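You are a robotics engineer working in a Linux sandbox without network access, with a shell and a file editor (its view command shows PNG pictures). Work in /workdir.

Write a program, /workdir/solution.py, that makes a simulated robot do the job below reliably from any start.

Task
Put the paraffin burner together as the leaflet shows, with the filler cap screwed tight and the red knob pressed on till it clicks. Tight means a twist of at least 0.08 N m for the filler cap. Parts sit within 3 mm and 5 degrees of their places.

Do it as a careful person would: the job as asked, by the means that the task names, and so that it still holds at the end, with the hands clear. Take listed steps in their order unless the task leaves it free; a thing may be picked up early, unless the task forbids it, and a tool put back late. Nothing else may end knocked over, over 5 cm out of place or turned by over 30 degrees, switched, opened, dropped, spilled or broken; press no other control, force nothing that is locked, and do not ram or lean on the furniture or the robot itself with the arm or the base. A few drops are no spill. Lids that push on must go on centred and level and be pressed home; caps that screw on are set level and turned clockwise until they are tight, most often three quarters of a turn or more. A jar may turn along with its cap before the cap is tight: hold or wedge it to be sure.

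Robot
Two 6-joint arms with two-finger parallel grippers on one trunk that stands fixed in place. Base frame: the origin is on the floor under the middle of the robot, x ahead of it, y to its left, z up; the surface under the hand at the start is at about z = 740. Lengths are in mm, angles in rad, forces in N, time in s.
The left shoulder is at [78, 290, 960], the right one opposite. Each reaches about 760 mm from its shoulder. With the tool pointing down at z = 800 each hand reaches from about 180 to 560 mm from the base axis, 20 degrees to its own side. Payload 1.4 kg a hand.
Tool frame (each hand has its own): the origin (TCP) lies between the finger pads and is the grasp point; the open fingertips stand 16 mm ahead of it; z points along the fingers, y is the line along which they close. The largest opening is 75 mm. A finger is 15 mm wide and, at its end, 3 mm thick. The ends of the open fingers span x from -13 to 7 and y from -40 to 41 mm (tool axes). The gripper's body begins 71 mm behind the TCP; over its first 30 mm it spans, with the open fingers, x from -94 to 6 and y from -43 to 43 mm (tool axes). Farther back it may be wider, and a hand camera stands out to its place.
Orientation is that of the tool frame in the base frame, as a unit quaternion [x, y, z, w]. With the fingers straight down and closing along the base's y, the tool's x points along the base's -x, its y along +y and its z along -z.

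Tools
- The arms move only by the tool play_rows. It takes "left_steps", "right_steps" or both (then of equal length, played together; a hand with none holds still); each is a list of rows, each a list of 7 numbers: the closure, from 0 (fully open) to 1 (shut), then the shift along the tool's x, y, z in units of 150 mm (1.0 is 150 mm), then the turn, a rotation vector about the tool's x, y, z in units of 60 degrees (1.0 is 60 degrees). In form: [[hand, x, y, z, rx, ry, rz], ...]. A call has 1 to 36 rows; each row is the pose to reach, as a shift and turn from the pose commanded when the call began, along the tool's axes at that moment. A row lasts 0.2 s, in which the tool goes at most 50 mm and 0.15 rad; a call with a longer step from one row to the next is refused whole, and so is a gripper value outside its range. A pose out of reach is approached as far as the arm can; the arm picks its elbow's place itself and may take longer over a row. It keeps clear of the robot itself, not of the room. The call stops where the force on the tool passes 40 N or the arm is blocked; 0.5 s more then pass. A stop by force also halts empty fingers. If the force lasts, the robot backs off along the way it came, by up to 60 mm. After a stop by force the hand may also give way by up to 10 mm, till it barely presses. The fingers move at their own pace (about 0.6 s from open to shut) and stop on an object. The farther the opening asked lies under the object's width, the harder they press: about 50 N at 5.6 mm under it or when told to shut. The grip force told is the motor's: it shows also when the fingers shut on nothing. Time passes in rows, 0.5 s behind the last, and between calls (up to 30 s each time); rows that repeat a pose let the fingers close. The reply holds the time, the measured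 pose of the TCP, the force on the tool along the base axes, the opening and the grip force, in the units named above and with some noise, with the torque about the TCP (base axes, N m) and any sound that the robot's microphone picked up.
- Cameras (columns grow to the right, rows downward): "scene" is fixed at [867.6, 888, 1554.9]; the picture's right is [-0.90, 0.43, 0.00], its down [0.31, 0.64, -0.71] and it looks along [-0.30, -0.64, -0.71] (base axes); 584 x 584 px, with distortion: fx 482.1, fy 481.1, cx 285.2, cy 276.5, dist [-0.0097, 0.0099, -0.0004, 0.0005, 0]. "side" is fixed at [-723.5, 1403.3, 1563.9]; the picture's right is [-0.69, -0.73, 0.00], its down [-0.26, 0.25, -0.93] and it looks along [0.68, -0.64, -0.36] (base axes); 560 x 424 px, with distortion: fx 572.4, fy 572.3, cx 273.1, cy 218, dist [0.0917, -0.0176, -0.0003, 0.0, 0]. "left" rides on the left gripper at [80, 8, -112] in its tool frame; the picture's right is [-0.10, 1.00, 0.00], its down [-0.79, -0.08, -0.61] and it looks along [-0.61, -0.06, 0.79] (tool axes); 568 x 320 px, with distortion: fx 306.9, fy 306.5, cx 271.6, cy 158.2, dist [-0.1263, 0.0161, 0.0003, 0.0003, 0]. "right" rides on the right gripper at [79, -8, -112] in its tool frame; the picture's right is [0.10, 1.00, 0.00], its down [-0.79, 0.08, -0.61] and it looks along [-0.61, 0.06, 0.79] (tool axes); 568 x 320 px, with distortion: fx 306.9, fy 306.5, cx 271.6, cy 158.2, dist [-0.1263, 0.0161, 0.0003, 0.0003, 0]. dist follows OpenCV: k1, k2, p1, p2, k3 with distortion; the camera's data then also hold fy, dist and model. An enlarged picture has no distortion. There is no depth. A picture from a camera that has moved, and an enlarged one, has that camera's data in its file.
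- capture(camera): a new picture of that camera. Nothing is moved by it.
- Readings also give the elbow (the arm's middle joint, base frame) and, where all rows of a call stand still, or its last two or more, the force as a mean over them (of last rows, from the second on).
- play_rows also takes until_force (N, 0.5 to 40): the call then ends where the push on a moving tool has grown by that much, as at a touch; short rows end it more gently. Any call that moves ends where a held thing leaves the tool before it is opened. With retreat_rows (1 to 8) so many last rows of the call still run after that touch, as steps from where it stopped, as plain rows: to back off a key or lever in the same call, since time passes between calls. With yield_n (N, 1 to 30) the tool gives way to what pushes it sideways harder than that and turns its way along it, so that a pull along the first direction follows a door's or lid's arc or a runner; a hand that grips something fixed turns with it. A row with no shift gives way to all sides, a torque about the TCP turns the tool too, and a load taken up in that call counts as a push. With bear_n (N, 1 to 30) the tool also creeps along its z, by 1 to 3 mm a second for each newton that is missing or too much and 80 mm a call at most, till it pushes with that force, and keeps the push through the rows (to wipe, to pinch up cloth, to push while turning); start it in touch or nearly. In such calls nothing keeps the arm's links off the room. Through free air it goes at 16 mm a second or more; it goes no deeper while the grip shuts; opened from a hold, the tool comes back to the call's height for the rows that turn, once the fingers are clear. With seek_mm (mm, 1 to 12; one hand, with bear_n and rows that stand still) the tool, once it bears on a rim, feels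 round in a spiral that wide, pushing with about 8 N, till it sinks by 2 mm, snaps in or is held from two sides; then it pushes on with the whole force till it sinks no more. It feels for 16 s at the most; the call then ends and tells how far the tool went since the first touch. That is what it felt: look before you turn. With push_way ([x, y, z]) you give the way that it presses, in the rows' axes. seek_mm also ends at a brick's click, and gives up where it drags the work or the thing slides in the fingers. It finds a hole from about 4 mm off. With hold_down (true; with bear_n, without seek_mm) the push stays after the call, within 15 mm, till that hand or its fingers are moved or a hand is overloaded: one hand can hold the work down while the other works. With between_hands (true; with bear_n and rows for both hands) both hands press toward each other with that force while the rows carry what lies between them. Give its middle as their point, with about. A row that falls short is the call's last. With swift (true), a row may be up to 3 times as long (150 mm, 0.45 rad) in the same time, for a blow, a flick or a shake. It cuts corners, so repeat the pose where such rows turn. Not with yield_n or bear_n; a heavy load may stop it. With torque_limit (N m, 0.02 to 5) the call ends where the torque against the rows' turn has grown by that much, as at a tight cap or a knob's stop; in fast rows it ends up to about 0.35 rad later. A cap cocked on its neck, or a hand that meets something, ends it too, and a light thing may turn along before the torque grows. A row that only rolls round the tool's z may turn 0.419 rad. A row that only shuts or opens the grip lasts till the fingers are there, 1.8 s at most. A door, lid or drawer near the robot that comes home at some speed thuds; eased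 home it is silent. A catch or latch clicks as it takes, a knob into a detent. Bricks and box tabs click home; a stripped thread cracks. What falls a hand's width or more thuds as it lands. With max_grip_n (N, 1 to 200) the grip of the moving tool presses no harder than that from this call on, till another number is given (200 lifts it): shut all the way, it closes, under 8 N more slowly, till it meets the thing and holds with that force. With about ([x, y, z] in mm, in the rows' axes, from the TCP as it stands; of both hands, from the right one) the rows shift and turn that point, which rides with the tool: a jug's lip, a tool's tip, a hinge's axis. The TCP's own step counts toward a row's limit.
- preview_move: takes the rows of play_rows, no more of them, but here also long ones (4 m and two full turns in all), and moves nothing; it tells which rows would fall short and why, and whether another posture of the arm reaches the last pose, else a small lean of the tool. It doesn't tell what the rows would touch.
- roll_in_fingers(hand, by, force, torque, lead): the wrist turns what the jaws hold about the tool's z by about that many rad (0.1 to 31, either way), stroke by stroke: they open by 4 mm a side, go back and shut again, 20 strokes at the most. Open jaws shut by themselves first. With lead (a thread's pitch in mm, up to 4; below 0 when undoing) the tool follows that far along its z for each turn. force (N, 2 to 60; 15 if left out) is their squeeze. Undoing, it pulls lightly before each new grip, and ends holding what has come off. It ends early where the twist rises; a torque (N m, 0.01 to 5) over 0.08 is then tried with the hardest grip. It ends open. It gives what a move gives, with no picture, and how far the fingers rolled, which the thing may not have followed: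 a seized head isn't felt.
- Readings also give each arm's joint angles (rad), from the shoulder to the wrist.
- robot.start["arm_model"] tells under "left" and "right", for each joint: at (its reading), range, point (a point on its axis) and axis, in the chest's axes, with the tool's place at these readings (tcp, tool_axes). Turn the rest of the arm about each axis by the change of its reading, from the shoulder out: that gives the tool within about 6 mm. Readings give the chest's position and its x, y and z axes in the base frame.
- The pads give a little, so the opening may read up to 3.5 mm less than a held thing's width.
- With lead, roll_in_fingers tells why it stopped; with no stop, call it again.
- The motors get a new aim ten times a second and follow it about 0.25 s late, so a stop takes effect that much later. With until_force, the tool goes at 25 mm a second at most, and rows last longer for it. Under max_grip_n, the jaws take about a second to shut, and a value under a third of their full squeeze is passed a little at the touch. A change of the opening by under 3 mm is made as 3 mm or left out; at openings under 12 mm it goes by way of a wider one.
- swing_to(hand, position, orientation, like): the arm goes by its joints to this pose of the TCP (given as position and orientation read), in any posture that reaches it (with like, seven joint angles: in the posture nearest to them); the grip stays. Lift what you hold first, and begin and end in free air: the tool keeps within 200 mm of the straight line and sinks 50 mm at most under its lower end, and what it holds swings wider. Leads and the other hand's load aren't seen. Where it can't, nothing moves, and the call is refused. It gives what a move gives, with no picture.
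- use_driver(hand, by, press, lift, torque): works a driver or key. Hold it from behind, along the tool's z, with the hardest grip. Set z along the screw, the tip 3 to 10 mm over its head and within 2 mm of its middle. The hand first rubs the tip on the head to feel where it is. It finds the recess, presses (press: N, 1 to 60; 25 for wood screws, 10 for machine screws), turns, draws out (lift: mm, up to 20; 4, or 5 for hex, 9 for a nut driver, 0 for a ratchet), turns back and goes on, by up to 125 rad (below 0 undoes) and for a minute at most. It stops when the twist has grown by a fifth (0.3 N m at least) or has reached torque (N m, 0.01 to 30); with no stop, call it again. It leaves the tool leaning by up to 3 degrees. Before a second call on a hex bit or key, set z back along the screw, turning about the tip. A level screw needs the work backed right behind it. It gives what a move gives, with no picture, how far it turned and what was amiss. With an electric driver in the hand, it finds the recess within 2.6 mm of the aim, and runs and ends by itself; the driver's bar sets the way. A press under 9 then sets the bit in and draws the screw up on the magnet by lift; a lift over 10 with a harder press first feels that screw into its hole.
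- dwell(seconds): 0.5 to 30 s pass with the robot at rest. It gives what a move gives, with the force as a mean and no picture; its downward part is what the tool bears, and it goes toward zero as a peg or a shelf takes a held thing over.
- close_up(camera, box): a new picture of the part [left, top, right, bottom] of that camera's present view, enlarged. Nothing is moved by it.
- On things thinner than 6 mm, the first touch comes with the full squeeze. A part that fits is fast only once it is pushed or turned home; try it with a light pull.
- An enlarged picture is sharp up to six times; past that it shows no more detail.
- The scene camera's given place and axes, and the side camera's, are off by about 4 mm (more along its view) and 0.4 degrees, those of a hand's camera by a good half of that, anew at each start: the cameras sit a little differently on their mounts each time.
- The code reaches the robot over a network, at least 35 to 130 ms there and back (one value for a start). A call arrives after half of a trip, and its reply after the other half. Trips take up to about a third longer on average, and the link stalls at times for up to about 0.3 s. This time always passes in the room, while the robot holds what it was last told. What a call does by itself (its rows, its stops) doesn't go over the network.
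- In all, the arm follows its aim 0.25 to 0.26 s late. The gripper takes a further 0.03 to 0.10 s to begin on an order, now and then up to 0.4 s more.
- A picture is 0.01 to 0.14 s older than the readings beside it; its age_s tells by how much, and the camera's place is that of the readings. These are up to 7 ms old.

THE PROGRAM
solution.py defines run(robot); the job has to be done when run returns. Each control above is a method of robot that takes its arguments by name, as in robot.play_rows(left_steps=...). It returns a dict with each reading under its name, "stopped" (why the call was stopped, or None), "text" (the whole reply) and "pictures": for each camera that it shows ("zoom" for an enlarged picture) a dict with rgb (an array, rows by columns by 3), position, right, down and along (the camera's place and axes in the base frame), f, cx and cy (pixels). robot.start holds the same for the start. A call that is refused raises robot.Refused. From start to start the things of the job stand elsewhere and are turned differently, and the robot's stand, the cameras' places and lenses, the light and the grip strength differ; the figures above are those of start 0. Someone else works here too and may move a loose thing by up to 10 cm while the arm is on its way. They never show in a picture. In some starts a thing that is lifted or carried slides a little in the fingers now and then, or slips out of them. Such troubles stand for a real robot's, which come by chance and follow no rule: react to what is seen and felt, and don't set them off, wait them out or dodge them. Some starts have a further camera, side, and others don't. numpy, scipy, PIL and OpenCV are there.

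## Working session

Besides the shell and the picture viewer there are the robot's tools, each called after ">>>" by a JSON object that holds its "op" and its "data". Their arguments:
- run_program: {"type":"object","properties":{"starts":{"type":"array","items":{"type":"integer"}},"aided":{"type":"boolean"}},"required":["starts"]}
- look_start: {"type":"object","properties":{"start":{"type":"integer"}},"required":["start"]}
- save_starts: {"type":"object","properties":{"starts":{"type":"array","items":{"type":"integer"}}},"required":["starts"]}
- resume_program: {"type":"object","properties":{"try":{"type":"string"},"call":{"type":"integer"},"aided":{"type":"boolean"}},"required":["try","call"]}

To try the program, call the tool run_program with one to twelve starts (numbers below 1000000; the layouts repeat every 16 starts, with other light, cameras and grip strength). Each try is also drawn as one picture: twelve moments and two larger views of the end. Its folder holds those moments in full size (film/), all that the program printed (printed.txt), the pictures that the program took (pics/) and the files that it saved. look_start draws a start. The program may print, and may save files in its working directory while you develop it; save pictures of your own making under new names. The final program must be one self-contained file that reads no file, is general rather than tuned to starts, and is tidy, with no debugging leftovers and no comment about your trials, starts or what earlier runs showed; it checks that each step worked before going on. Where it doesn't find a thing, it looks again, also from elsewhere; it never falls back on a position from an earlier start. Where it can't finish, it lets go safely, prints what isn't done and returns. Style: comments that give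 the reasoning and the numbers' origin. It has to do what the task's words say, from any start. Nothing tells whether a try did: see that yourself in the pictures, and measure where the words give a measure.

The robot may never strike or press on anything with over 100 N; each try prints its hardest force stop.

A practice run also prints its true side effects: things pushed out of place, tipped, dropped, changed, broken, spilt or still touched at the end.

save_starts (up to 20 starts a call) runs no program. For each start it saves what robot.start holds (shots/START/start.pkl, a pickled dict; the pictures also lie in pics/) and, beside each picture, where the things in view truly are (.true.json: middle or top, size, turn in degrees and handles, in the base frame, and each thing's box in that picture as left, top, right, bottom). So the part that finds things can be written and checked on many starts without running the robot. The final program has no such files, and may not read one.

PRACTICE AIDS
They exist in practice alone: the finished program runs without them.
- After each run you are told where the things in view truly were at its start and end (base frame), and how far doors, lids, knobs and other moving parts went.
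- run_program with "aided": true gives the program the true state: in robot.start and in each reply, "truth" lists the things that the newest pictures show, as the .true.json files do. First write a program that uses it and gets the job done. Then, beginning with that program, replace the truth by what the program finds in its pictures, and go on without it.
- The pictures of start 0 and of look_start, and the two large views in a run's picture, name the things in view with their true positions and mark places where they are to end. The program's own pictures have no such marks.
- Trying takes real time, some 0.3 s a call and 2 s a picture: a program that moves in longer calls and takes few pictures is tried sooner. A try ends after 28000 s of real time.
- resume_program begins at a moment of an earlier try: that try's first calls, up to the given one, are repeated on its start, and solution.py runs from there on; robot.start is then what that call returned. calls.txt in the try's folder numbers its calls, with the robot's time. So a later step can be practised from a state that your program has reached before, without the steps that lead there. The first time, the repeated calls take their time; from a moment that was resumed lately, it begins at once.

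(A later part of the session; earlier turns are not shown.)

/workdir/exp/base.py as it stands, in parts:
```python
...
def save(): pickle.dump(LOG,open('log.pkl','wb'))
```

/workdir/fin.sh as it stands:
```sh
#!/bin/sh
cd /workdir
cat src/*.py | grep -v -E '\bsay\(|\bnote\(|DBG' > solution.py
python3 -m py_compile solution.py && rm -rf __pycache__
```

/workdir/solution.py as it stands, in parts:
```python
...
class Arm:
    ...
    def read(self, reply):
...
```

>>> {"op": "run_program", "data": {"starts": [17,20,24,27,29,31], "aided": true}}

```text
start 17: the program ran to its end; ended at 1458 s after 438 calls; force stops 0; side effects: none; picture: runs/036_start17/film.png
truly, at the start (base frame, mm): paraffin burner tank middle [436.0, 219.0, 791.0], turned -52.0 degrees; burner wick middle [482.0, -118.0, 762.0], turned 156.0 degrees; burner collar middle [329.0, -26.0, 758.0], turned 84.0 degrees; narrow flame tube middle [392.0, -211.0, 773.0], turned -111.0 degrees; wide flame tube middle [627.0, 216.0, 780.0], turned 158.0 degrees; burner jacket middle [629.0, -431.0, 780.0], turned -62.0 degrees; flame spreader middle [756.0, -305.0, 754.0], turned -106.0 degrees; burner leg middle [442.0, -326.0, 819.0], turned -61.0 degrees; burner leg middle [466.0, -370.0, 819.0], turned -61.0 degrees; burner leg middle [491.0, -414.0, 819.0], turned -61.0 degrees; pot stand middle [653.0, 494.0, 753.0], turned 143.0 degrees; filler cap middle [430.0, -1.0, 749.0], turned 88.0 degrees; wick knob middle [528.0, -56.0, 749.0], turned -115.0 degrees; leg holder middle [466.0, -370.0, 756.0], turned -61.0 degrees
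truly, at the end (base frame, mm):

start 20: the program ran to its end; ended at 1395 s after 416 calls; force stops 0; side effects: none; picture: runs/036_start20/film.png
truly, at the start (base frame, mm): paraffin burner tank middle [454.0, 192.0, 791.0], turned 94.0 degrees; burner wick middle [277.0, 138.0, 762.0], turned -116.0 degrees; burner collar middle [656.0, 152.0, 758.0], turned -77.0 degrees; narrow flame tube middle [463.0, 42.0, 773.0], turned 163.0 degrees; wide flame tube middle [598.0, 242.0, 780.0], turned -106.0 degrees; burner jacket middle [646.0, -56.0, 780.0], turned -71.0 degrees; flame spreader middle [306.0, -86.0, 754.0], turned 123.0 degrees; burner leg middle [567.0, -169.0, 819.0], turned -123.0 degrees; burner leg middle [540.0, -211.0, 819.0], turned -123.0 degrees; burner leg middle [513.0, -253.0, 819.0], turned -123.0 degrees; pot stand middle [477.0, 500.0, 753.0], turned 77.0 degrees; filler cap middle [316.0, 231.0, 749.0], turned -26.0 degrees; wick knob middle [403.0, 358.0, 749.0], turned 175.0 degrees; leg holder middle [540.0, -211.0, 756.0], turned -123.0 degrees
truly, at the end (base frame, mm): paraffin burner tank middle [454.0, 192.0, 791.0], turned 94.0 degrees; burner wick middle [319.0, 88.0, 762.0], turned -168.0 degrees; burner collar middle [656.0, 152.0, 758.0], turned -77.0 degrees; narrow flame tube middle [354.0, 0.0, 773.0], turned 115.0 degrees; wide flame tube middle [600.0, 243.0, 780.0], turned -106.0 degrees; burner jacket middle [441.0, -148.0, 780.0], turned -159.0 degrees; flame spreader middle [311.0, -180.0, 754.0], turned 126.0 degrees; burner leg middle [567.0, -169.0, 819.0], turned -123.0 degrees; burner leg middle [540.0, -211.0, 819.0], turned -123.0 degrees; burner leg middle [513.0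, -253.0, 819.0], turned -123.0 degrees; pot stand middle [477.0, 500.0, 753.0], turned 77.0 degrees; filler cap middle [316.0, 231.0, 749.0], turned -26.0 degrees; wick knob middle [403.0, 358.0, 749.0], turned 175.0 degrees; leg holder middle [540.0, -211.0, 756.0], turned -123.0 degrees

start 24: the program ran to its end; ended at 1599 s after 471 calls; force stops 0; side effects: none; picture: runs/036_start24/film.png
truly, at the start (base frame, mm): paraffin burner tank middle [531.0, 112.0, 791.0], turned -83.0 degrees; burner wick middle [607.0, -133.0, 762.0], turned 73.0 degrees; burner collar middle [715.0, -237.0, 758.0], turned 39.0 degrees; narrow flame tube middle [611.0, -300.0, 773.0], turned 30.0 degrees; wide flame tube middle [370.0, 276.0, 780.0], turned -160.0 degrees; burner jacket middle [483.0, -71.0, 780.0], turned -108.0 degrees; flame spreader middle [257.0, -188.0, 754.0], turned 50.0 degrees; burner leg middle [473.0, -205.0, 819.0], turned -102.0 degrees; burner leg middle [462.0, -254.0, 819.0], turned -102.0 degrees; burner leg middle [452.0, -303.0, 819.0], turned -102.0 degrees; pot stand middle [548.0, 536.0, 753.0], turned 68.0 degrees; filler cap middle [367.0, 38.0, 749.0], turned 11.0 degrees; wick knob middle [377.0, 344.0, 749.0], turned 46.0 degrees; leg holder middle [462.0, -254.0, 756.0], turned -102.0 degrees
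truly, at the end (base frame, mm):

start 27: the program ran to its end; ended at 1539 s after 462 calls; force stops 0; side effects: none; picture: runs/036_start27/film.png
truly, at the start (base frame, mm): paraffin burner tank middle [525.0, 197.0, 791.0], turned 113.0 degrees; burner wick middle [603.0, -13.0, 762.0], turned -132.0 degrees; burner collar middle [248.0, 289.0, 758.0], turned -56.0 degrees; narrow flame tube middle [527.0, -229.0, 773.0], turned -132.0 degrees; wide flame tube middle [644.0, 530.0, 780.0], turned -61.0 degrees; burner jacket middle [554.0, -157.0, 780.0], turned -85.0 degrees; flame spreader middle [363.0, -83.0, 754.0], turned 19.0 degrees; burner leg middle [457.0, -49.0, 819.0], turned -91.0 degrees; burner leg middle [456.0, -99.0, 819.0], turned -91.0 degrees; burner leg middle [455.0, -149.0, 819.0], turned -91.0 degrees; pot stand middle [367.0, 573.0, 753.0], turned 162.0 degrees; filler cap middle [533.0, 356.0, 749.0], turned -96.0 degrees; wick knob middle [354.0, 260.0, 749.0], turned 100.0 degrees
truly, at the end (base frame, mm): paraffin burner tank middle [525.0, 197.0, 791.0], turned 113.0 degrees; burner wick middle [312.0, 117.0, 762.0], turned -52.0 degrees; burner collar middle [248.0, 289.0, 758.0], turned -56.0 degrees; narrow flame tube middle [314.0, 6.0, 773.0], turned 164.0 degrees; wide flame tube middle [495.0, 451.0, 780.0], turned -64.0 degrees; burner jacket middle [546.0, -161.0, 780.0], turned -98.0 degrees; flame spreader middle [344.0, 423.0, 754.0], turned 106.0 degrees; burner leg middle [457.0, -49.0, 819.0], turned -91.0 degrees; burner leg middle [456.0, -99.0, 819.0], turned -91.0 degrees; burner leg middle [455.0, -149.0, 819.0], turned -91.0 degrees; pot stand middle [367.0, 573.0, 753.0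], turned 162.0 degrees; filler cap middle [533.0, 356.0, 749.0], turned -96.0 degrees; wick knob middle [354.0, 260.0, 749.0], turned 100.0 degrees; leg holder middle [456.0, -99.0, 756.0], turned -91.0 degrees

start 29: the program ran to its end; ended at 1508 s after 466 calls; force stops 0; side effects: none; picture: runs/036_start29/film.png
truly, at the start (base frame, mm): paraffin burner tank middle [534.0, 136.0, 791.0], turned -102.0 degrees; burner wick middle [581.0, -83.0, 762.0], turned 3.0 degrees; burner collar middle [385.0, -38.0, 758.0], turned -124.0 degrees; narrow flame tube middle [363.0, -340.0, 773.0], turned -48.0 degrees; wide flame tube middle [358.0, 197.0, 780.0], turned -36.0 degrees; burner jacket middle [253.0, -167.0, 780.0], turned -174.0 degrees; flame spreader middle [644.0, -294.0, 754.0], turned 102.0 degrees; burner leg middle [467.0, -155.0, 819.0], turned -83.0 degrees; burner leg middle [473.0, -205.0, 819.0], turned -83.0 degrees; burner leg middle [479.0, -254.0, 819.0], turned -83.0 degrees; pot stand middle [631.0, 411.0, 753.0], turned 91.0 degrees; filler cap middle [346.0, 275.0, 749.0], turned -165.0 degrees; wick knob middle [462.0, 395.0, 749.0], turned -117.0 degrees; leg holder middle [473.0, -205.0, 756.0], turned -83.0 degrees
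truly, at the end (base frame, mm):

start 31: the program ran to its end; ended at 1221 s after 377 calls; force stops 0; side effects: none; picture: runs/036_start31/film.png
truly, at the start (base frame, mm): paraffin burner tank middle [539.0, 186.0, 791.0], turned -168.0 degrees; burner wick middle [516.0, 15.0, 762.0], turned 16.0 degrees; burner collar middle [303.0, -224.0, 758.0], turned -87.0 degrees; narrow flame tube middle [691.0, -217.0, 773.0], turned -150.0 degrees; wide flame tube middle [520.0, 413.0, 780.0], turned -37.0 degrees; burner jacket middle [710.0, -22.0, 780.0], turned 32.0 degrees; flame spreader middle [347.0, -143.0, 754.0], turned -154.0 degrees; burner leg middle [523.0, -175.0, 819.0], turned -99.0 degrees; burner leg middle [515.0, -224.0, 819.0], turned -99.0 degrees; burner leg middle [507.0, -274.0, 819.0], turned -99.0 degrees; pot stand middle [390.0, 601.0, 753.0], turned -128.0 degrees; filler cap middle [406.0, 388.0, 749.0], turned -21.0 degrees; wick knob middle [291.0, 277.0, 749.0], turned 139.0 degrees; leg holder middle [515.0, -224.0, 756.0], turned -99.0 degrees
truly, at the end (base frame, mm):
```

```bash
cd /workdir && for s in 17 20 24 27 29 31; do echo "#### $s"; grep -E "DROPPED|TAKE .* True|LEFT|TROUBLE|RESULT|SETUP|nudge" runs/036_start$s/log.txt | sed -E 's/^\[[^]]*\] //; s/\.0//g' | cut -c1-130 | tr '\n' '|' | sed 's/DROPPED/\n/g'; echo; done
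```

```text
#### 17

 wick [([413, 110, 762], 180)]|TAKE wick True left [0.  0.  7.5]|LEFT [([406, -114, 759], 90)]|TAKE wick True right [-0.  0. 30.]|LEFT [([372, 71, 762], 0)]|RESULT wick ok [([372, 71, 762], 0)]|
 narrow tube [([365, -172, 755], 90)]|TAKE narrow tube True right [ 0.  0. 30.]|LEFT []|RESULT narrow tube ok []|
 wide tube []|RESULT wide tube ok []|
 jacket []|TAKE jacket True right [ 59  0.   57.25]|LEFT []|RESULT jacket ok []|
 knob []|RESULT knob ok []|
#### 20

 wick []|TAKE wick True right [0.  0.  7.5]|LEFT [([379, -1, 759], 90)]|TAKE wick True right [ 59  0.   25.25]|LEFT [([319, 88, 762], 0)]|RESULT wick ok [([319, 88, 762], 0)]|
 narrow tube [([428, 62, 755], 90)]|TAKE narrow tube True left [-0.  0. 48.]|LEFT [([352, 0, 755], 90)]|TAKE narrow tube True right [-0.  0. 48.]|LEFT [([354, 0, 773], 180)]|RESULT narrow tube ok [([354, 0, 773], 180)]|
 wide tube [([600, 243, 780], 0)]|RESULT wide tube ok [([600, 243, 780], 0)]|
 jacket [([432, -80, 770], 90)]|TAKE jacket True right [ 0.  0. 62.]|LEFT [([441, -148, 780], 0)]|RESULT jacket ok [([441, -148, 780], 0)]|SETUP FAILED the spreader isn't where it was|RESULT spreader ok [([311, -180, 754], 0)]|
#### 24

 wick [([377, -246, 759], 90)]|TAKE wick True right [ 3.58  0.   243]|LEFT [([383, 153, 762], 0)]|RESULT wick ok [([383, 153, 762], 0)]|
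 narrow tube [([351, -140, 755], 90)]|TAKE narrow tube True left [ 0.  0. 12.]|LEFT [([320, -61, 755], 90)]|TAKE narrow tube True right [-0.  0. 48.]|LEFT [([353, -115, 773], 0)]|RESULT narrow tube ok [([353, -115, 773], 0)]|
 wide tube [([447, 315, 766], 90)]|TAKE wide tube True left [-0.   0.  15.5]|LEFT []|RESULT wide tube ok []|SETUP FAILED the jacket isn't where it was|RESULT jacket ok []|
 filler cap []|TAKE filler cap True left [0. 0. 8.]|LEFT []|TAKE filler cap True right [0. 0. 8.]|LEFT []|RESULT filler cap ok []|
#### 27

 wick [([212, -43, 759], 90)]|TAKE wick True right [ 59  0.   25.25]|LEFT [([312, 117, 762], 0)]|RESULT wick ok [([312, 117, 762], 0)]|
 narrow tube [([297, -8, 755], 90)]|TAKE narrow tube True left [-0.  0. 48.]|LEFT [([254, -2, 755], 90)]|TAKE narrow tube True right [-0.  0. 48.]|LEFT [([314, 6, 773], 0)]|RESULT narrow tube ok [([314, 6, 773], 0)]|
 wide tube [([332, 398, 766], 90)]|TAKE wide tube True left [ 4.38  0.   56.58]|LEFT [([495, 451, 780], 0)]|RESULT wide tube ok [([495, 451, 780], 0)]|
 jacket [([546, -161, 780], 0)]|RESULT jacket ok [([546, -161, 780], 0)]|
 spreader [([355, -68, 757], 45)]|TAKE spreader True left [ 0.  0. 11.]|LEFT [([344, 423, 754], 0)]|RESULT spreader ok [([344, 423, 754], 0)]|
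#### 29

 wick [([412, 154, 759], 90)]|TAKE wick True left [ 3.58  0.   243]|LEFT [([391, 51, 762], 0)]|RESULT wick ok [([391, 51, 762], 0)]|
 narrow tube [([385, -348, 755], 90)]|TAKE narrow tube True right [ 0.  0. 48.]|LEFT []|RESULT narrow tube ok []|
 wide tube []|TAKE wide tube True left [ 0.  0. 62.]|LEFT []|RESULT wide tube ok []|
 jacket []|RESULT jacket ok []|
 filler cap []|TAKE filler cap True left [0. 0. 8.]|LEFT []|TAKE filler cap True left [0. 0. 8.]|LEFT []|RESULT filler cap ok []|
#### 31

 wick [([512, 19, 762], 0)]|RESULT wick ok [([512, 19, 762], 0)]|
 narrow tube [([436, 60, 755], 90)]|TAKE narrow tube True right [ 0.  0. 12.]|LEFT [([342, -35, 755], 90)]|TAKE narrow tube True left [-0.  0. 30.]|LEFT [([343, 148, 773], 180)]|RESULT narrow tube ok [([343, 148, 773], 180)]|
 wide tube [([323, -21, 766], 90)]|TAKE wide tube True left [ 3.58  0.   563]|LEFT []|RESULT wide tube ok []|
 jacket []|RESULT jacket ok []|
 spreader []|RESULT spreader ok []|
```

```bash
cd /workdir && python3 - <<'E'
from PIL import Image
import glob
ims=[]
for s in (17,24,29,31):
    f=sorted(glob.glob(f'runs/036_start{s}/film/*'))
    print(s,[x.split('/')[-1] for x in f][-4:])
    im=Image.open(f'runs/036_start{s}/film.png').crop((120,600,520,1000)).resize((700,700),Image.LANCZOS); ims.append(im)
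W=Image.new('RGB',(1400,1400))
for k,im in enumerate(ims): W.paste(im,(700*(k%2),700*(k//2)))
W.save('v/a.png')
E
```

```text
17 ['08_1068s.png', '09_1213s.png', '10_1381s.png', '11_1458s.png']
24 ['08_1157s.png', '09_1298s.png', '10_1472s.png', '11_1599s.png']
29 ['08_1082s.png', '09_1239s.png', '10_1417s.png', '11_1508s.png']
31 ['08_945s.png', '09_1064s.png', '10_1204s.png', '11_1221s.png']
```

View /workdir/v/a.png

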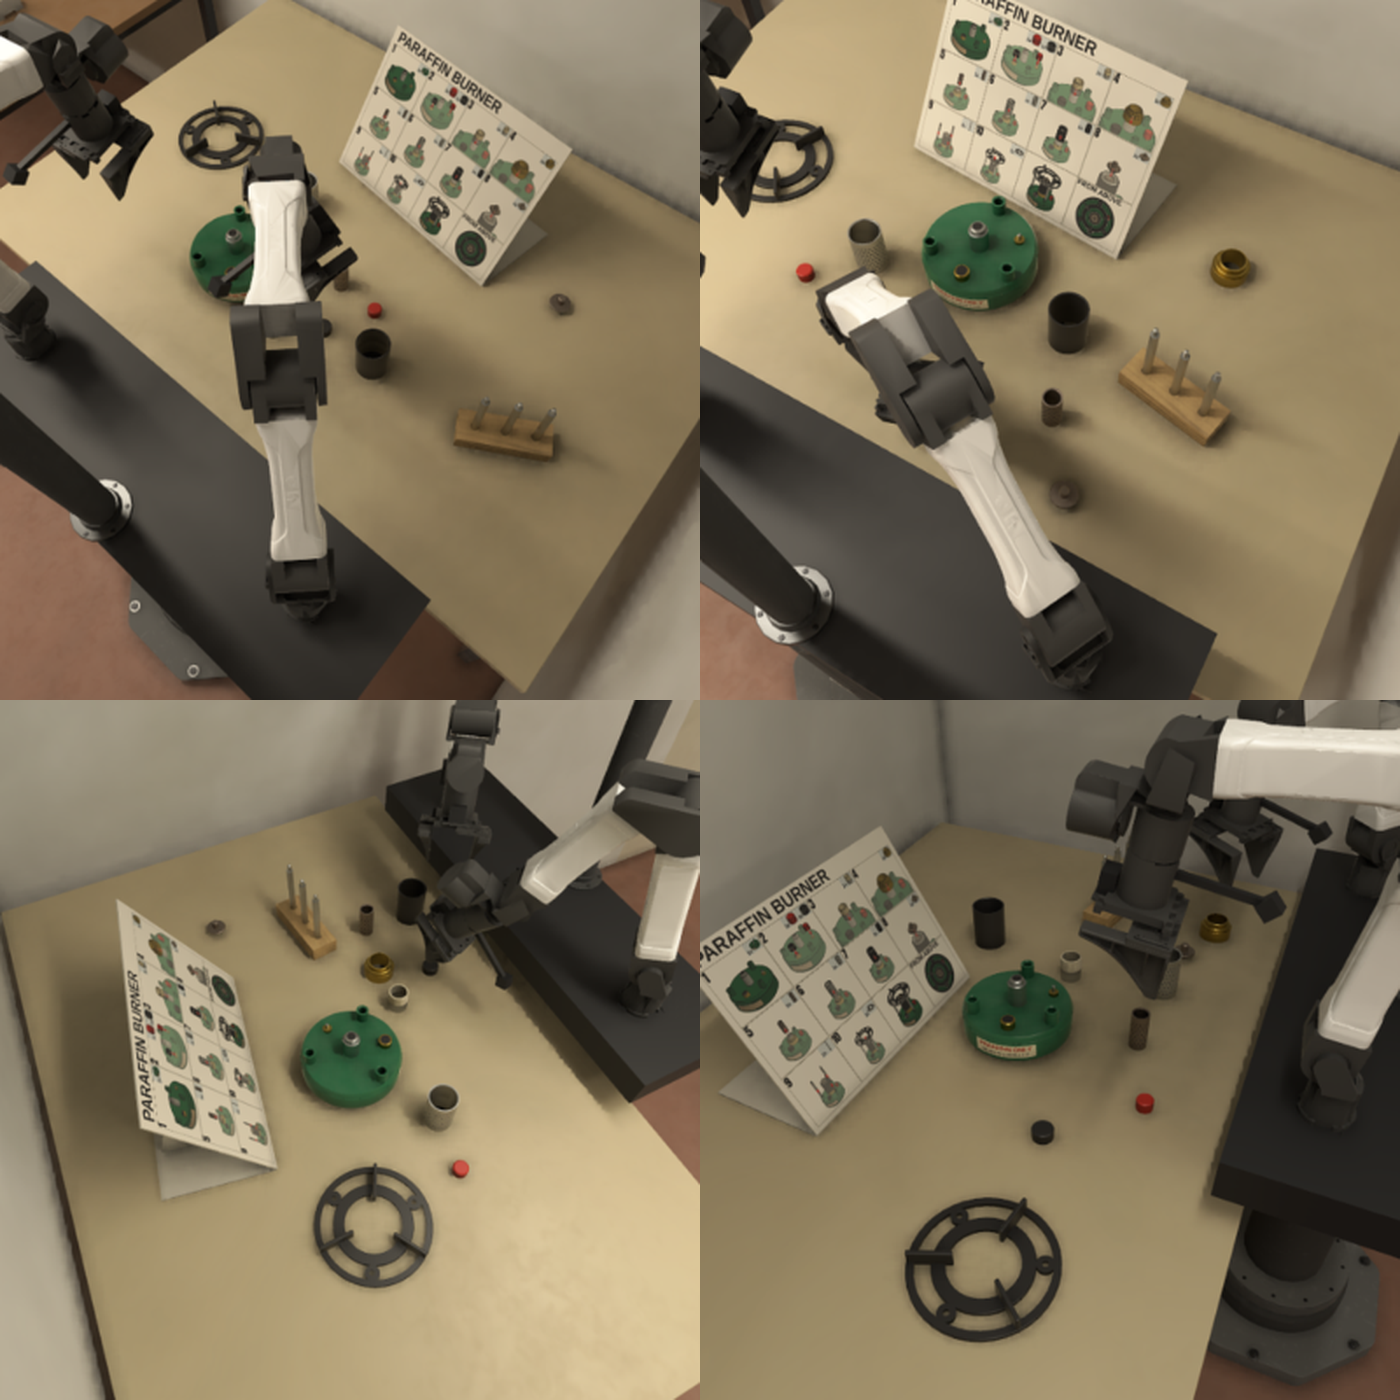

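```bash
cd /workdir && ./fin.sh && cp solution.py final_v2.py && wc -l solution.py && awk 'length>132{print FILENAME": "FNR": "length}' solution.py; grep -n -i -E "truth|open\(|pickle|dbg|debug|trial|start [0-9]|run [0-9]|todo" solution.py; python3 -m pyflakes solution.py 2>&1 | head; python3 - <<'E'
import ast,re
s=open('/workdir/solution.py').read(); t=ast.parse(s)
names=set()
for n in ast.walk(t):
    if isinstance(n,(ast.FunctionDef,ast.ClassDef)): names.add(n.name)
    if isinstance(n,ast.Name) and isinstance(n.ctx,ast.Store): names.add(n.id)
    if isinstance(n,ast.Attribute) and isinstance(n.ctx,ast.Store): names.add(n.attr)
print('used once:',[n for n in names if len(re.findall(r'\b%s\b'%n,s))<2])
for f in ast.walk(t):
    if isinstance(f,ast.FunctionDef):
        st={n.id for n in ast.walk(f) if isinstance(n,ast.Name) and isinstance(n.ctx,ast.Store)}|{a.arg for a in f.args.args}
        ld={n.id for n in ast.walk(f) if isinstance(n,ast.Name) and isinstance(n.ctx,ast.Load)}
        u=st-ld-{'_','self'}
        if u: print(f.name,u)
E
sed -n 167,570p solution.py
```

```text
2154 solution.py
1791:        error takes the readings to the truth; most gives the hardest push (N) at each height. The arm gives 4 to 12 mm
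python3.13: No module named pyflakes
used once: ['run', '__add__']


# ---------------------------------------------------------------- shapes

class Shape:
    """A rigid set of turned bodies and blocks, with just enough to predict its edges and to keep clear of it."""

    def __init__(self, rings=(), circles=(), walls=(), lines=(), solids=()):
        self.rings = np.reshape(rings, (-1, 6))       # x, y, inner r, outer r, z0, z1: what hides things
        self.circles = np.reshape(circles, (-1, 4))   # x, y, z, r: creases that show as edges
        self.walls = np.reshape(walls, (-1, 5))       # x, y, r, z0, z1: cylinders that show an outline
        self.lines = np.reshape(lines, (-1, 6))       # both ends of a straight crease
        self.solids = np.reshape(solids, (-1, 7))     # middle, half sides and rounding of upright boxes

    def __add__(self, other):
        return Shape(*(np.vstack(pair) for pair in zip(vars(self).values(), vars(other).values())))

    def at(self, x=0.0, y=0.0, z=0.0):
        return Shape(self.rings + [x, y, 0, 0, z, z], self.circles + [x, y, z, 0],
                     self.walls + [x, y, 0, z, z], self.lines + [x, y, z, x, y, z], self.solids + [x, y, z, 0, 0, 0, 0])

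    def boxes(self):
        """The corners of a box round each solid."""
        signs = np.array([(x, y, z) for x in (-1, 1) for y in (-1, 1) for z in (-1, 1)])
        return self.solids[:, None, :3] + signs * (self.solids[:, 3:6] + self.solids[:, 6:] * [1, 1, 0])[:, None]

    def distance(self, points):
        """From each point to the nearest solid; negative inside."""
        d = np.abs(points[:, None] - self.solids[:, :3]) - self.solids[:, 3:6]
        out = np.hypot(np.maximum(d[..., 0], 0), np.maximum(d[..., 1], 0)) - self.solids[:, 6]
        inside = np.minimum(np.maximum(out, d[..., 2]), 0)
        return (np.hypot(np.maximum(out, 0), np.maximum(d[..., 2], 0)) + inside).min(1)

    def hides(self, points, eye, shrink=0.25):
        """Which points lie behind one of the rings, seen from eye."""
        if not len(self.rings):
            return np.zeros(len(points), bool)
        x, y, inner, outer, z0, z1 = self.rings.T[:, :, None]
        d = eye - points
        dz = np.where(np.abs(d[:, 2]) < 1e-6, 1e-6, d[:, 2])
        ta, tb = (z0 + shrink - points[:, 2]) / dz, (z1 - shrink - points[:, 2]) / dz
        t0, t1 = np.maximum(np.minimum(ta, tb), 0), np.minimum(np.maximum(ta, tb), 1)
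        px, py = points[:, 0] - x, points[:, 1] - y

        def radius(t):
            return np.hypot(px + t * d[:, 0], py + t * d[:, 1])
        nearest = np.clip(-(px * d[:, 0] + py * d[:, 1]) / (d[:, 0] ** 2 + d[:, 1] ** 2 + 1e-9), t0, t1)
        farthest = np.maximum(radius(t0), radius(t1))
        return ((t1 > t0) & (radius(nearest) < outer - shrink) & (farthest > inner + shrink)).any(0)

    def samples(self, eye, spacing):
        """Points along all edges, as seen from eye, and their tangents."""
        out = []
        for x, y, z, r in self.circles:
            n = int(np.clip(6.3 * r / spacing, 12, 120))
            a = (np.arange(n) + 0.5) * 2 * np.pi / n
            c, s = np.cos(a), np.sin(a)
            out.append((np.c_[x + r * c, y + r * s, np.full(n, z)], np.c_[-s, c, 0 * a]))
        straight = list(self.lines)
        for x, y, r, z0, z1 in self.walls:
            toward, half = np.arctan2(eye[1] - y, eye[0] - x), np.arccos(min(r / np.hypot(eye[0] - x, eye[1] - y), 1))
            for a in (toward - half, toward + half):
                straight.append([x + r * np.cos(a), y + r * np.sin(a), z0, x + r * np.cos(a), y + r * np.sin(a), z1])
        for line in np.reshape(straight, (-1, 2, 3)):
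            n = int(np.linalg.norm(line[1] - line[0]) / spacing) + 1
            t = (np.arange(n)[:, None] + 0.5) / n
            out.append((line[0] + t * (line[1] - line[0]), np.tile(unit(line[1] - line[0]), (n, 1))))
        return np.vstack([p for p, _ in out]), np.vstack([t for _, t in out])


def turned(levels, creases):
    """A turned body from its levels (z, bore radius, outer radius), foot first, and its creases (z, r)."""
    rings, walls, solids = [], [], []
    for (z0, in0, out0), (z1, in1, out1) in zip(levels, levels[1:]):
        if z1 > z0:
            n = 1 if (in0, out0) == (in1, out1) else int(np.ceil((z1 - z0) / 2))
            for k in range(n):
                t = np.array([k, k + 1]) / n
                bore = max(in0 + t * (in1 - in0))
                rings.append([0, 0, bore or -1, min(out0 + t * (out1 - out0)), *(z0 + t * (z1 - z0))])
            if out0 == out1 and z1 - z0 > 3:
                walls.append([0, 0, out0, z0 + 0.5, z1 - 0.5])
            solids.append([0, 0, (z0 + z1) / 2, 0, 0, (z1 - z0) / 2, max(out0, out1)])
    return Shape(rings, [(0, 0, z, r) for z, r in creases], walls, solids=solids)


def block(low, high):
    return Shape(solids=np.r_[np.add(low, high) / 2, np.subtract(high, low) / 2, 0])


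# ---------------------------------------------------------------- pictures

class View:
    """One picture with its camera, whose pose is T. free marks the pixels to use; hiders holds what may stand in the way."""

    def __init__(self, picture):
        axes = np.c_[picture["right"], picture["down"], picture["along"]]
        self.T = pose(picture["position"], Rotation.from_matrix(axes).as_matrix())
        self.f = np.array([picture["f"], picture.get("fy", picture["f"])])
        self.c = np.array([picture["cx"], picture["cy"]])
        self.rgb = np.ascontiguousarray(picture["rgb"])
        if "dist" in picture:
            K = np.array([[self.f[0], 0, self.c[0]], [0, self.f[1], self.c[1]], [0, 0, 1]])
            self.rgb = cv2.undistort(self.rgb, K, np.asarray(picture["dist"], float))
        self.size = np.array(self.rgb.shape[1::-1])
        self.free = np.ones(self.rgb.shape[:2], np.uint8)
        self.hiders = {}
        self.cache = {}

    def project(self, points):
        """Pixels and depths of points."""
        p = (np.asarray(points, float) - self.T[:3, 3]) @ self.T[:3, :3]
        return p[..., :2] / np.maximum(p[..., 2:], 1.0) * self.f + self.c, p[..., 2]

    def sees(self, uv, border=2):
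        ok = ((uv >= border) & (uv <= self.size - 1 - border)).all(-1)
        ij = np.clip(np.round(uv).astype(int), 0, self.size - 1)
        return ok & (self.free[ij[..., 1], ij[..., 0]] > 0)

    def shows(self, point, beyond=0.0):
        """Whether a point is in the picture, or less than so many mm beyond its sides."""
        uv, depth = self.project(point)
        return depth > 60 and (np.abs(uv - self.size / 2) < self.size / 2 + beyond * self.f / depth).all()

    def unhidden(self, points):
        """Which points no known thing stands in front of."""
        keep = np.ones(len(points), bool)
        for thing, P in self.hiders.items():
            keep[keep] = ~thing.shape.hides(apply(inv(P), points[keep]), apply(inv(P), self.T[:3, 3]), -1.0)
        return keep

    def colours(self, points):
        """Logarithms of the colours at those points that show."""
        uv, depth = self.project(points)
        keep = self.sees(uv) & (depth > 20)
        if keep.any():
            keep[keep] = self.unhidden(points[keep])
        return np.log(self.rgb[tuple(uv[keep].round().astype(int).T[::-1])] + 10.0)

    def mask(self, corners, grow=0.0):
        """Leave out the part of the picture that a convex body covers, and grow mm more."""
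        ahead = self.project(corners)[1] - 25
        cuts = [a + (b - a) * s / (s - t) for a, s in zip(corners, ahead) for b, t in zip(corners, ahead) if s > 0 > t]
        if ahead.max() > 0:
            uv, depth = self.project(np.vstack([corners[ahead > 0]] + cuts))
            hull = cv2.convexHull(uv.astype(np.int32))
            cv2.fillConvexPoly(self.free, hull, 0)
            cv2.polylines(self.free, [hull], True, 0, int(np.clip(2 * grow * self.f[0] / depth.mean(), 1, 200)))

    def blank(self):
        """Leave out all known things, also where they are the background."""
        for thing, P in self.hiders.items():
            self.mask(thing.outline(P) if thing.round else apply(P, thing.corners), 5.0)
        self.hiders = {}

    def hued(self, channel, low, high):
        """The same view without shadows: from black to white as the logarithm of a channel over red goes from low to high."""
        view, image = copy.copy(self), np.log(cv2.GaussianBlur(self.rgb, (0, 0), 1.0) + 10.0)
        view.rgb, view.cache = np.dstack([np.interp(image[..., channel] - image[..., 0], [low, high], [0, 200])] * 3), {}
        return view

    def green(self):
        """Only what is green: green is about 1.6 times red on the tank, 0.9 on the table."""
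        return self.hued(1, 0.1, 0.25)

    def slopes(self, shrink, blur):
        """Colour gradients at a reduced size, in units of the faintest step that stands out from the grain.

        They are taken of the logarithm, so that dim and bright light give the same contrast.
        """
        w, h = self.size // shrink
        image = np.log(self.rgb[:h * shrink, :w * shrink].astype(np.float32) + 30)
        image = cv2.GaussianBlur(cv2.resize(image, (w, h), interpolation=cv2.INTER_AREA), (0, 0), blur)
        gx, gy = (cv2.Sobel(image, cv2.CV_32F, *d, scale=max(blur, 0.8) * 2.5 / 8) for d in ((1, 0), (0, 1)))
        faint = float(np.clip(3.5 * np.percentile(np.linalg.norm(gx[::3, ::3], axis=2), 30), 0.025, 0.06))
        return gx / faint, gy / faint

    def edge_maps(self, shrink):
        """Edge strength in eight directions, less what clutter gives in any direction; ninth, where the view is free.

        They are kept in hundredths, as bytes, since a search needs those of many pictures.
        """
        if shrink not in self.cache:
            gx, gy = self.slopes(shrink, 0.4)
            free = cv2.resize(self.free, gx.shape[1::-1], interpolation=cv2.INTER_NEAREST)
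            slope = [np.linalg.norm(gx * np.cos(a) + gy * np.sin(a), axis=2) for a in np.arange(8, dtype=np.float32) * np.pi / 8]
            maps = [cv2.GaussianBlur(clarity(slope[k] / 1.5, slope[k - 4] / 1.5), (0, 0), 0.6) for k in range(8)]
            clutter = cv2.GaussianBlur(np.mean(maps, 0), (0, 0), 2.5)
            maps = np.round(100 * np.array([(m - clutter) * free for m in maps] + [free])).astype(np.int8)
            self.cache[shrink] = np.pad(maps, ((0, 0), (1, 1), (1, 1)))
        return self.cache[shrink]

    def edges(self, shape, T, spacing, beyond=False):
        """A shape's edge points that show (or lie beyond the picture): in its frame, in pixels, and their normals."""
        eye = apply(inv(T), self.T[:3, 3])
        points, tangents = shape.samples(eye, spacing)
        uv, depth = self.project(apply(T, points))
        keep = (self.sees(uv) | beyond) & (depth > 20)
        keep[keep] = ~shape.hides(points[keep], eye)
        keep[keep] = self.unhidden(apply(T, points[keep]))
        points, uv = points[keep], uv[keep]
        along = self.project(apply(T, points + 0.1 * tangents[keep]))[0] - uv
        return points, uv, unit(along[:, ::-1] * [1, -1] + 1e-12)


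def clarity(across, along):
    """0 to 1: how clearly there is an edge in the expected direction, from the slopes across and along it."""
    step = np.maximum(across - 1.5 * along, 0)
    return step ** 2 / (step ** 2 + 1)


def find_edges(view, uv, normal, reach):
    """Offset of the nearest clear edge along each normal, within reach pixels, and its weight."""
    blur = 1.0 if reach < 5 else 1.5 if reach < 12 else 2.5
    step = blur / 2
    offsets = np.arange(-int(reach / step) - 1, int(reach / step) + 2) * step
    grid = uv[:, None] + offsets[None, :, None] * normal[:, None]
    # The mean of three places along the edge has less grain.
    beside = 2 * blur * normal[:, None, ::-1] * [1, -1]
    gx, gy = (np.mean([cv2.remap(g, (grid + k * beside).astype(np.float32), None, cv2.INTER_CUBIC) for k in (-1, 0, 1)], 0)
              for g in view.slopes(1, blur))
    nx, ny = normal.T[:, :, None, None]
    across, along = np.linalg.norm(gx * nx + gy * ny, axis=2) * view.sees(grid, 1), np.linalg.norm(gx * ny - gy * nx, axis=2)
    left, mid, right = across[:, :-2], across[:, 1:-1], across[:, 2:]
    weight = clarity(mid, along[:, 1:-1]) * ((mid >= left) & (mid > right) & (left * right > 0))
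    best = np.argmax(weight * np.exp(-2 * (offsets[1:-1] / reach) ** 2), 1)
    left, mid, right, weight = (a[np.arange(len(uv)), best] for a in (left, mid, right, weight))
    peak = np.clip(0.5 * (left - right) / np.minimum(left - 2 * mid + right, -1e-9), -1, 1)
    return offsets[1:-1][best] + step * peak, weight


def moved(T, twist):
    """T after a shift and a turn, both along its own axes."""
    return T @ pose(twist[:3], rot(twist[3:]))


def twist_between(A, B):
    D = inv(A) @ B
    return np.r_[D[:3, 3], rotvec(D[:3, :3])]


def spread(shift, tilt, spin, pivot=(0, 0, 0), axes=np.eye(3)):
    """Covariance of a pose from its doubts along these axes of its frame: in mm at the pivot, in degrees about x, y and z."""
    lever = np.kron(np.eye(2), axes)
    lever[:3, 3:] = np.cross(np.eye(3), pivot) @ axes
    doubts = np.r_[np.broadcast_to(shift, 3), np.radians(np.r_[np.broadcast_to(tilt, 2), spin])]
    return (lever * doubts ** 2) @ lever.T


class Fit:
    """A fitted pose and its covariance.

    support tells, from 0 to 1, how well the count edge points in view lie on edges; weakest tells the same for the
    direction in which they do so least.
    """

    def __init__(self, T, support=0.0, count=0, cov=None, weakest=0.0):
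        self.T, self.support, self.count, self.cov, self.weakest = T, support, count, cov, weakest


def refine(views, shape, T, expected, cov, reaches=(1.5, 1.0, 0.6, 0.6), spacing=2.0):
    """Pull the shape's edges onto the picture's, within a shrinking reach (mm); expected and cov are the prior."""
    prior = np.linalg.inv(cov)
    for reach in reaches:
        found = []
        for view in views:
            points, uv, normal = view.edges(shape, T, spacing)
            if len(points):
                depth = view.project(apply(T, points))[1]
                pixels = max(reach * view.f[0] / np.median(depth), 2.0)
                offset, weight = find_edges(view, uv, normal, pixels)
                found.append((view, points, uv + offset[:, None] * normal, normal, weight, pixels))
        if not found:
            return Fit(T)
        for _ in range(3):
            H, g, hits = prior.copy(), prior @ twist_between(T, expected), []
            for view, points, target, normal, weight, pixels in found:
                uv, depth = view.project(apply(T, points))
                miss = ((target - uv) * normal).sum(1)
                n = normal * view.f / depth[:, None]
                pull = np.c_[n, -(n * (uv - view.c) / view.f).sum(1)] @ view.T[:3, :3].T @ T[:3, :3]
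                J = np.c_[pull, np.cross(points, pull)]
                hits.append(weight / (1 + (miss / (0.4 * pixels)) ** 2) ** 2)
                w = hits[-1] / pixels ** 2
                H += J.T @ (J * w[:, None])
                g += J.T @ (w * miss)
            T = moved(T, np.linalg.solve(H, g))
    hits, normals = np.concatenate(hits), np.vstack([each[3] for each in found])
    shares = np.cos(heading_of(normals.T) - np.arange(8)[:, None] * np.pi / 8) ** 16
    return Fit(T, float(hits.mean()), len(hits), np.linalg.inv(H), (shares @ hits / (shares.sum(1) + 1)).min())


def scan(views, shape, T, shifts, grain):
    """For each shift of T, how well the shape's edges lie on those of the pictures, to within about grain mm."""
    total, seen, count = np.zeros(len(shifts)), np.zeros(len(shifts)), 1
    for view in views:
        points, _, normal = view.edges(shape, T, 3 * grain, beyond=True)
        if len(points):
            keep = np.linspace(0, len(points) - 1, min(len(points), 300)).astype(int)
            p = apply(inv(view.T) @ T, points[keep]).astype(np.float32)
            shrink = max(1, int(round(grain * view.f[0] / np.median(p[:, 2]))))
            maps = view.edge_maps(shrink)
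            x, y, z = p.T[:, None] + (shifts @ view.T[:3, :3]).astype(np.float32).T[:, :, None]
            u, v = (np.clip((a / np.maximum(z, 1) * float(f) + float(c + 0.5)) / shrink + 1, 0, n - 1).astype(np.int32)
                    for a, f, c, n in zip((x, y), view.f, view.c, maps.shape[:0:-1]))
            direction = np.round(heading_of(normal[keep].T) * 8 / np.pi).astype(int) % 8
            total += maps[direction, v, u].sum(1)
            seen += maps[8, v, u].sum(1)
            count = max(count, len(keep))
    return total / (seen + 100 * count)    # as if one more view had shown nothing: that tells against what is barely seen


def lattice(reach, grain):
    """Points grain apart in an ellipsoid with these half axes."""
    reach = np.broadcast_to(reach, 3)
    axes = [np.arange(-int(r / grain), int(r / grain) + 1) * grain for r in reach]
    points = np.stack(np.meshgrid(*axes), -1).reshape(-1, 3)
    return points[np.linalg.norm(points / np.maximum(reach, 1e-6), axis=1) < 1.15]


def peaks(scores, points, apart, count):
    """Indices of the best scores whose points are apart from each other."""
    found, scores = [], scores.copy()
    while len(found) < count and scores.max() > 0:
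        found.append(np.argmax(scores))
        scores[np.linalg.norm(points - points[found[-1]], axis=1) < apart] = 0
    return found


def locate(views, shape, T, reach, cov, variants=(np.eye(4),), grain=0.8, tries=3, axes=np.eye(3)):
    """The best fit of a shape within reach mm (along these axes of its frame) of T, or of one of these variants of T."""
    shifts, found = lattice(reach, grain) @ (T[:3, :3] @ axes).T, []
    for V in variants:
        scores = scan(views, shape, T @ V, shifts, grain)
        found += [(scores[k], pose(shifts[k]) @ T @ V) for k in peaks(scores, shifts, 3 * grain, tries)]
    found.sort(key=lambda guess: -guess[0])
    reaches = [r for r in (6.0, 4.0, 2.5) if r <= 2 * grain] + [1.5, 1.0, 0.6, 0.6]
    fits = [refine(views, shape, G, T, cov, reaches) for _, G in found[:tries]]
    return max(fits, key=lambda fit: fit.support, default=Fit(T))


def tint(views, shape, T, floor):
    """A shape's colour against that of the table round it, as logarithms: brightness, red and blue less green."""
    circle = np.c_[np.cos(np.arange(16) * np.pi / 8), np.sin(np.arange(16) * np.pi / 8), np.zeros(16)]
    core = apply(T, np.vstack([[x, y, z] + circle * (max(inner, 0) + outer) / 2 for x, y, inner, outer, z0, z1 in shape.rings
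                               for z in np.linspace(z0, z1, int((z1 - z0) * outer / 150) + 3)[1:-1]]))
    middle = core.mean(0)
    table = [*middle[:2], floor] + circle * (1.5 * np.linalg.norm(core - middle, axis=1).max() + 15)
    pairs = [(view.colours(core), view.colours(table)) for view in views if view.shows(middle, 60)]
    colours = [np.median(own, 0) - np.median(ground, 0) for own, ground in pairs if len(own) > len(core) / 3 and len(ground) > 3]
    red, green, blue = np.median(colours, 0) if colours else np.full(3, np.nan)
    return np.array([(red + green + blue) / 3, red - green, blue - green])


def blueness(view, T, along, aside):
    """Blue less red, as logarithms, at so many mm along and beside the axis of T."""
    along, aside = np.meshgrid(along, aside)
    across = unit(np.cross(T[:3, 2], view.T[:3, 3] - T[:3, 3]))
    return view.colours(T[:3, 3] + np.outer(along, T[:3, 2]) + np.outer(aside, across)) @ [-1, 0, 1]


def gleam(view, T):
    """How much bluer a lying leg is than all round it: 0.2 in any light, as it mirrors the room. A mere edge gives 0."""
    shaft = range(10, 120, 5)
    own, sides = ([blueness(view, T, shaft, aside) for aside in asides] for asides in (range(-4, 5, 2), (-16, 16)))
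    ends = [blueness(view, T, range(beyond, beyond + 10), 0) for beyond in (-28, 156)]
    if min(map(len, own + sides)) < 5:
        return 0.0
    return max(np.percentile(line, 25) for line in own) - max(np.median(line) for line in sides + ends if len(line) > 4)


def taper(view, T):
    """For how many mm more a lying leg shows at half its width at the top than at the foot: 10, or -10 if T has it reversed."""
    cuts = [blueness(view, T, along, range(-9, 10)) for along in range(-22, 160)]
    table = np.percentile(np.concatenate([[0], *cuts]), 25)
    whole = np.array([len(cut) == 19 for cut in cuts])
    widths = whole * [np.maximum(cut - table, 0).sum() for cut in cuts]
    thin = np.abs(widths / (np.percentile(widths, 80) + 1e-6) - 0.5) < 0.2
    # An end that is partly hidden counts as half a pin.
    foot, top = (thin[end].sum() + 5 * (not whole[end].all()) for end in (slice(44), slice(-44, None)))
    return int(top - foot)


def sweep(views, shape, centre, reach, grain, variants=(np.eye(4),)):
    """Poses that suit a shape on the level of centre and within reach mm of it, each after its score.

    A shape looks much the same anywhere in a tile of 30 grains, so its edges are worked out once for each tile.
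    """
    shifts = np.stack(np.meshgrid(*[np.arange(-15, 16) * grain] * 2, [0]), -1).reshape(-1, 3)
    found = []
    for tile in centre + lattice([reach + 10, reach + 10, 0], 30 * grain):
        near = [view for view in views if view.shows(tile + 20 * UP, 23 * grain)]
        for V in variants if near else ():
            scores = scan(near, shape, pose(tile) @ V, shifts, grain)
            found += [(scores[k], pose(tile + shifts[k]) @ V) for k in peaks(scores, shifts, 7 * grain, 2)]
    return found


def best_apart(found, apart, count, middle=(0, 0, 0)):
    """The best of some scored poses whose middles are apart from each other."""
    scores, places = np.array([0.0] + [s for s, _ in found]), np.array([np.zeros(3)] + [apply(T, middle) for _, T in found])
    return [found[k - 1] for k in peaks(scores, places, apart, count)]
```

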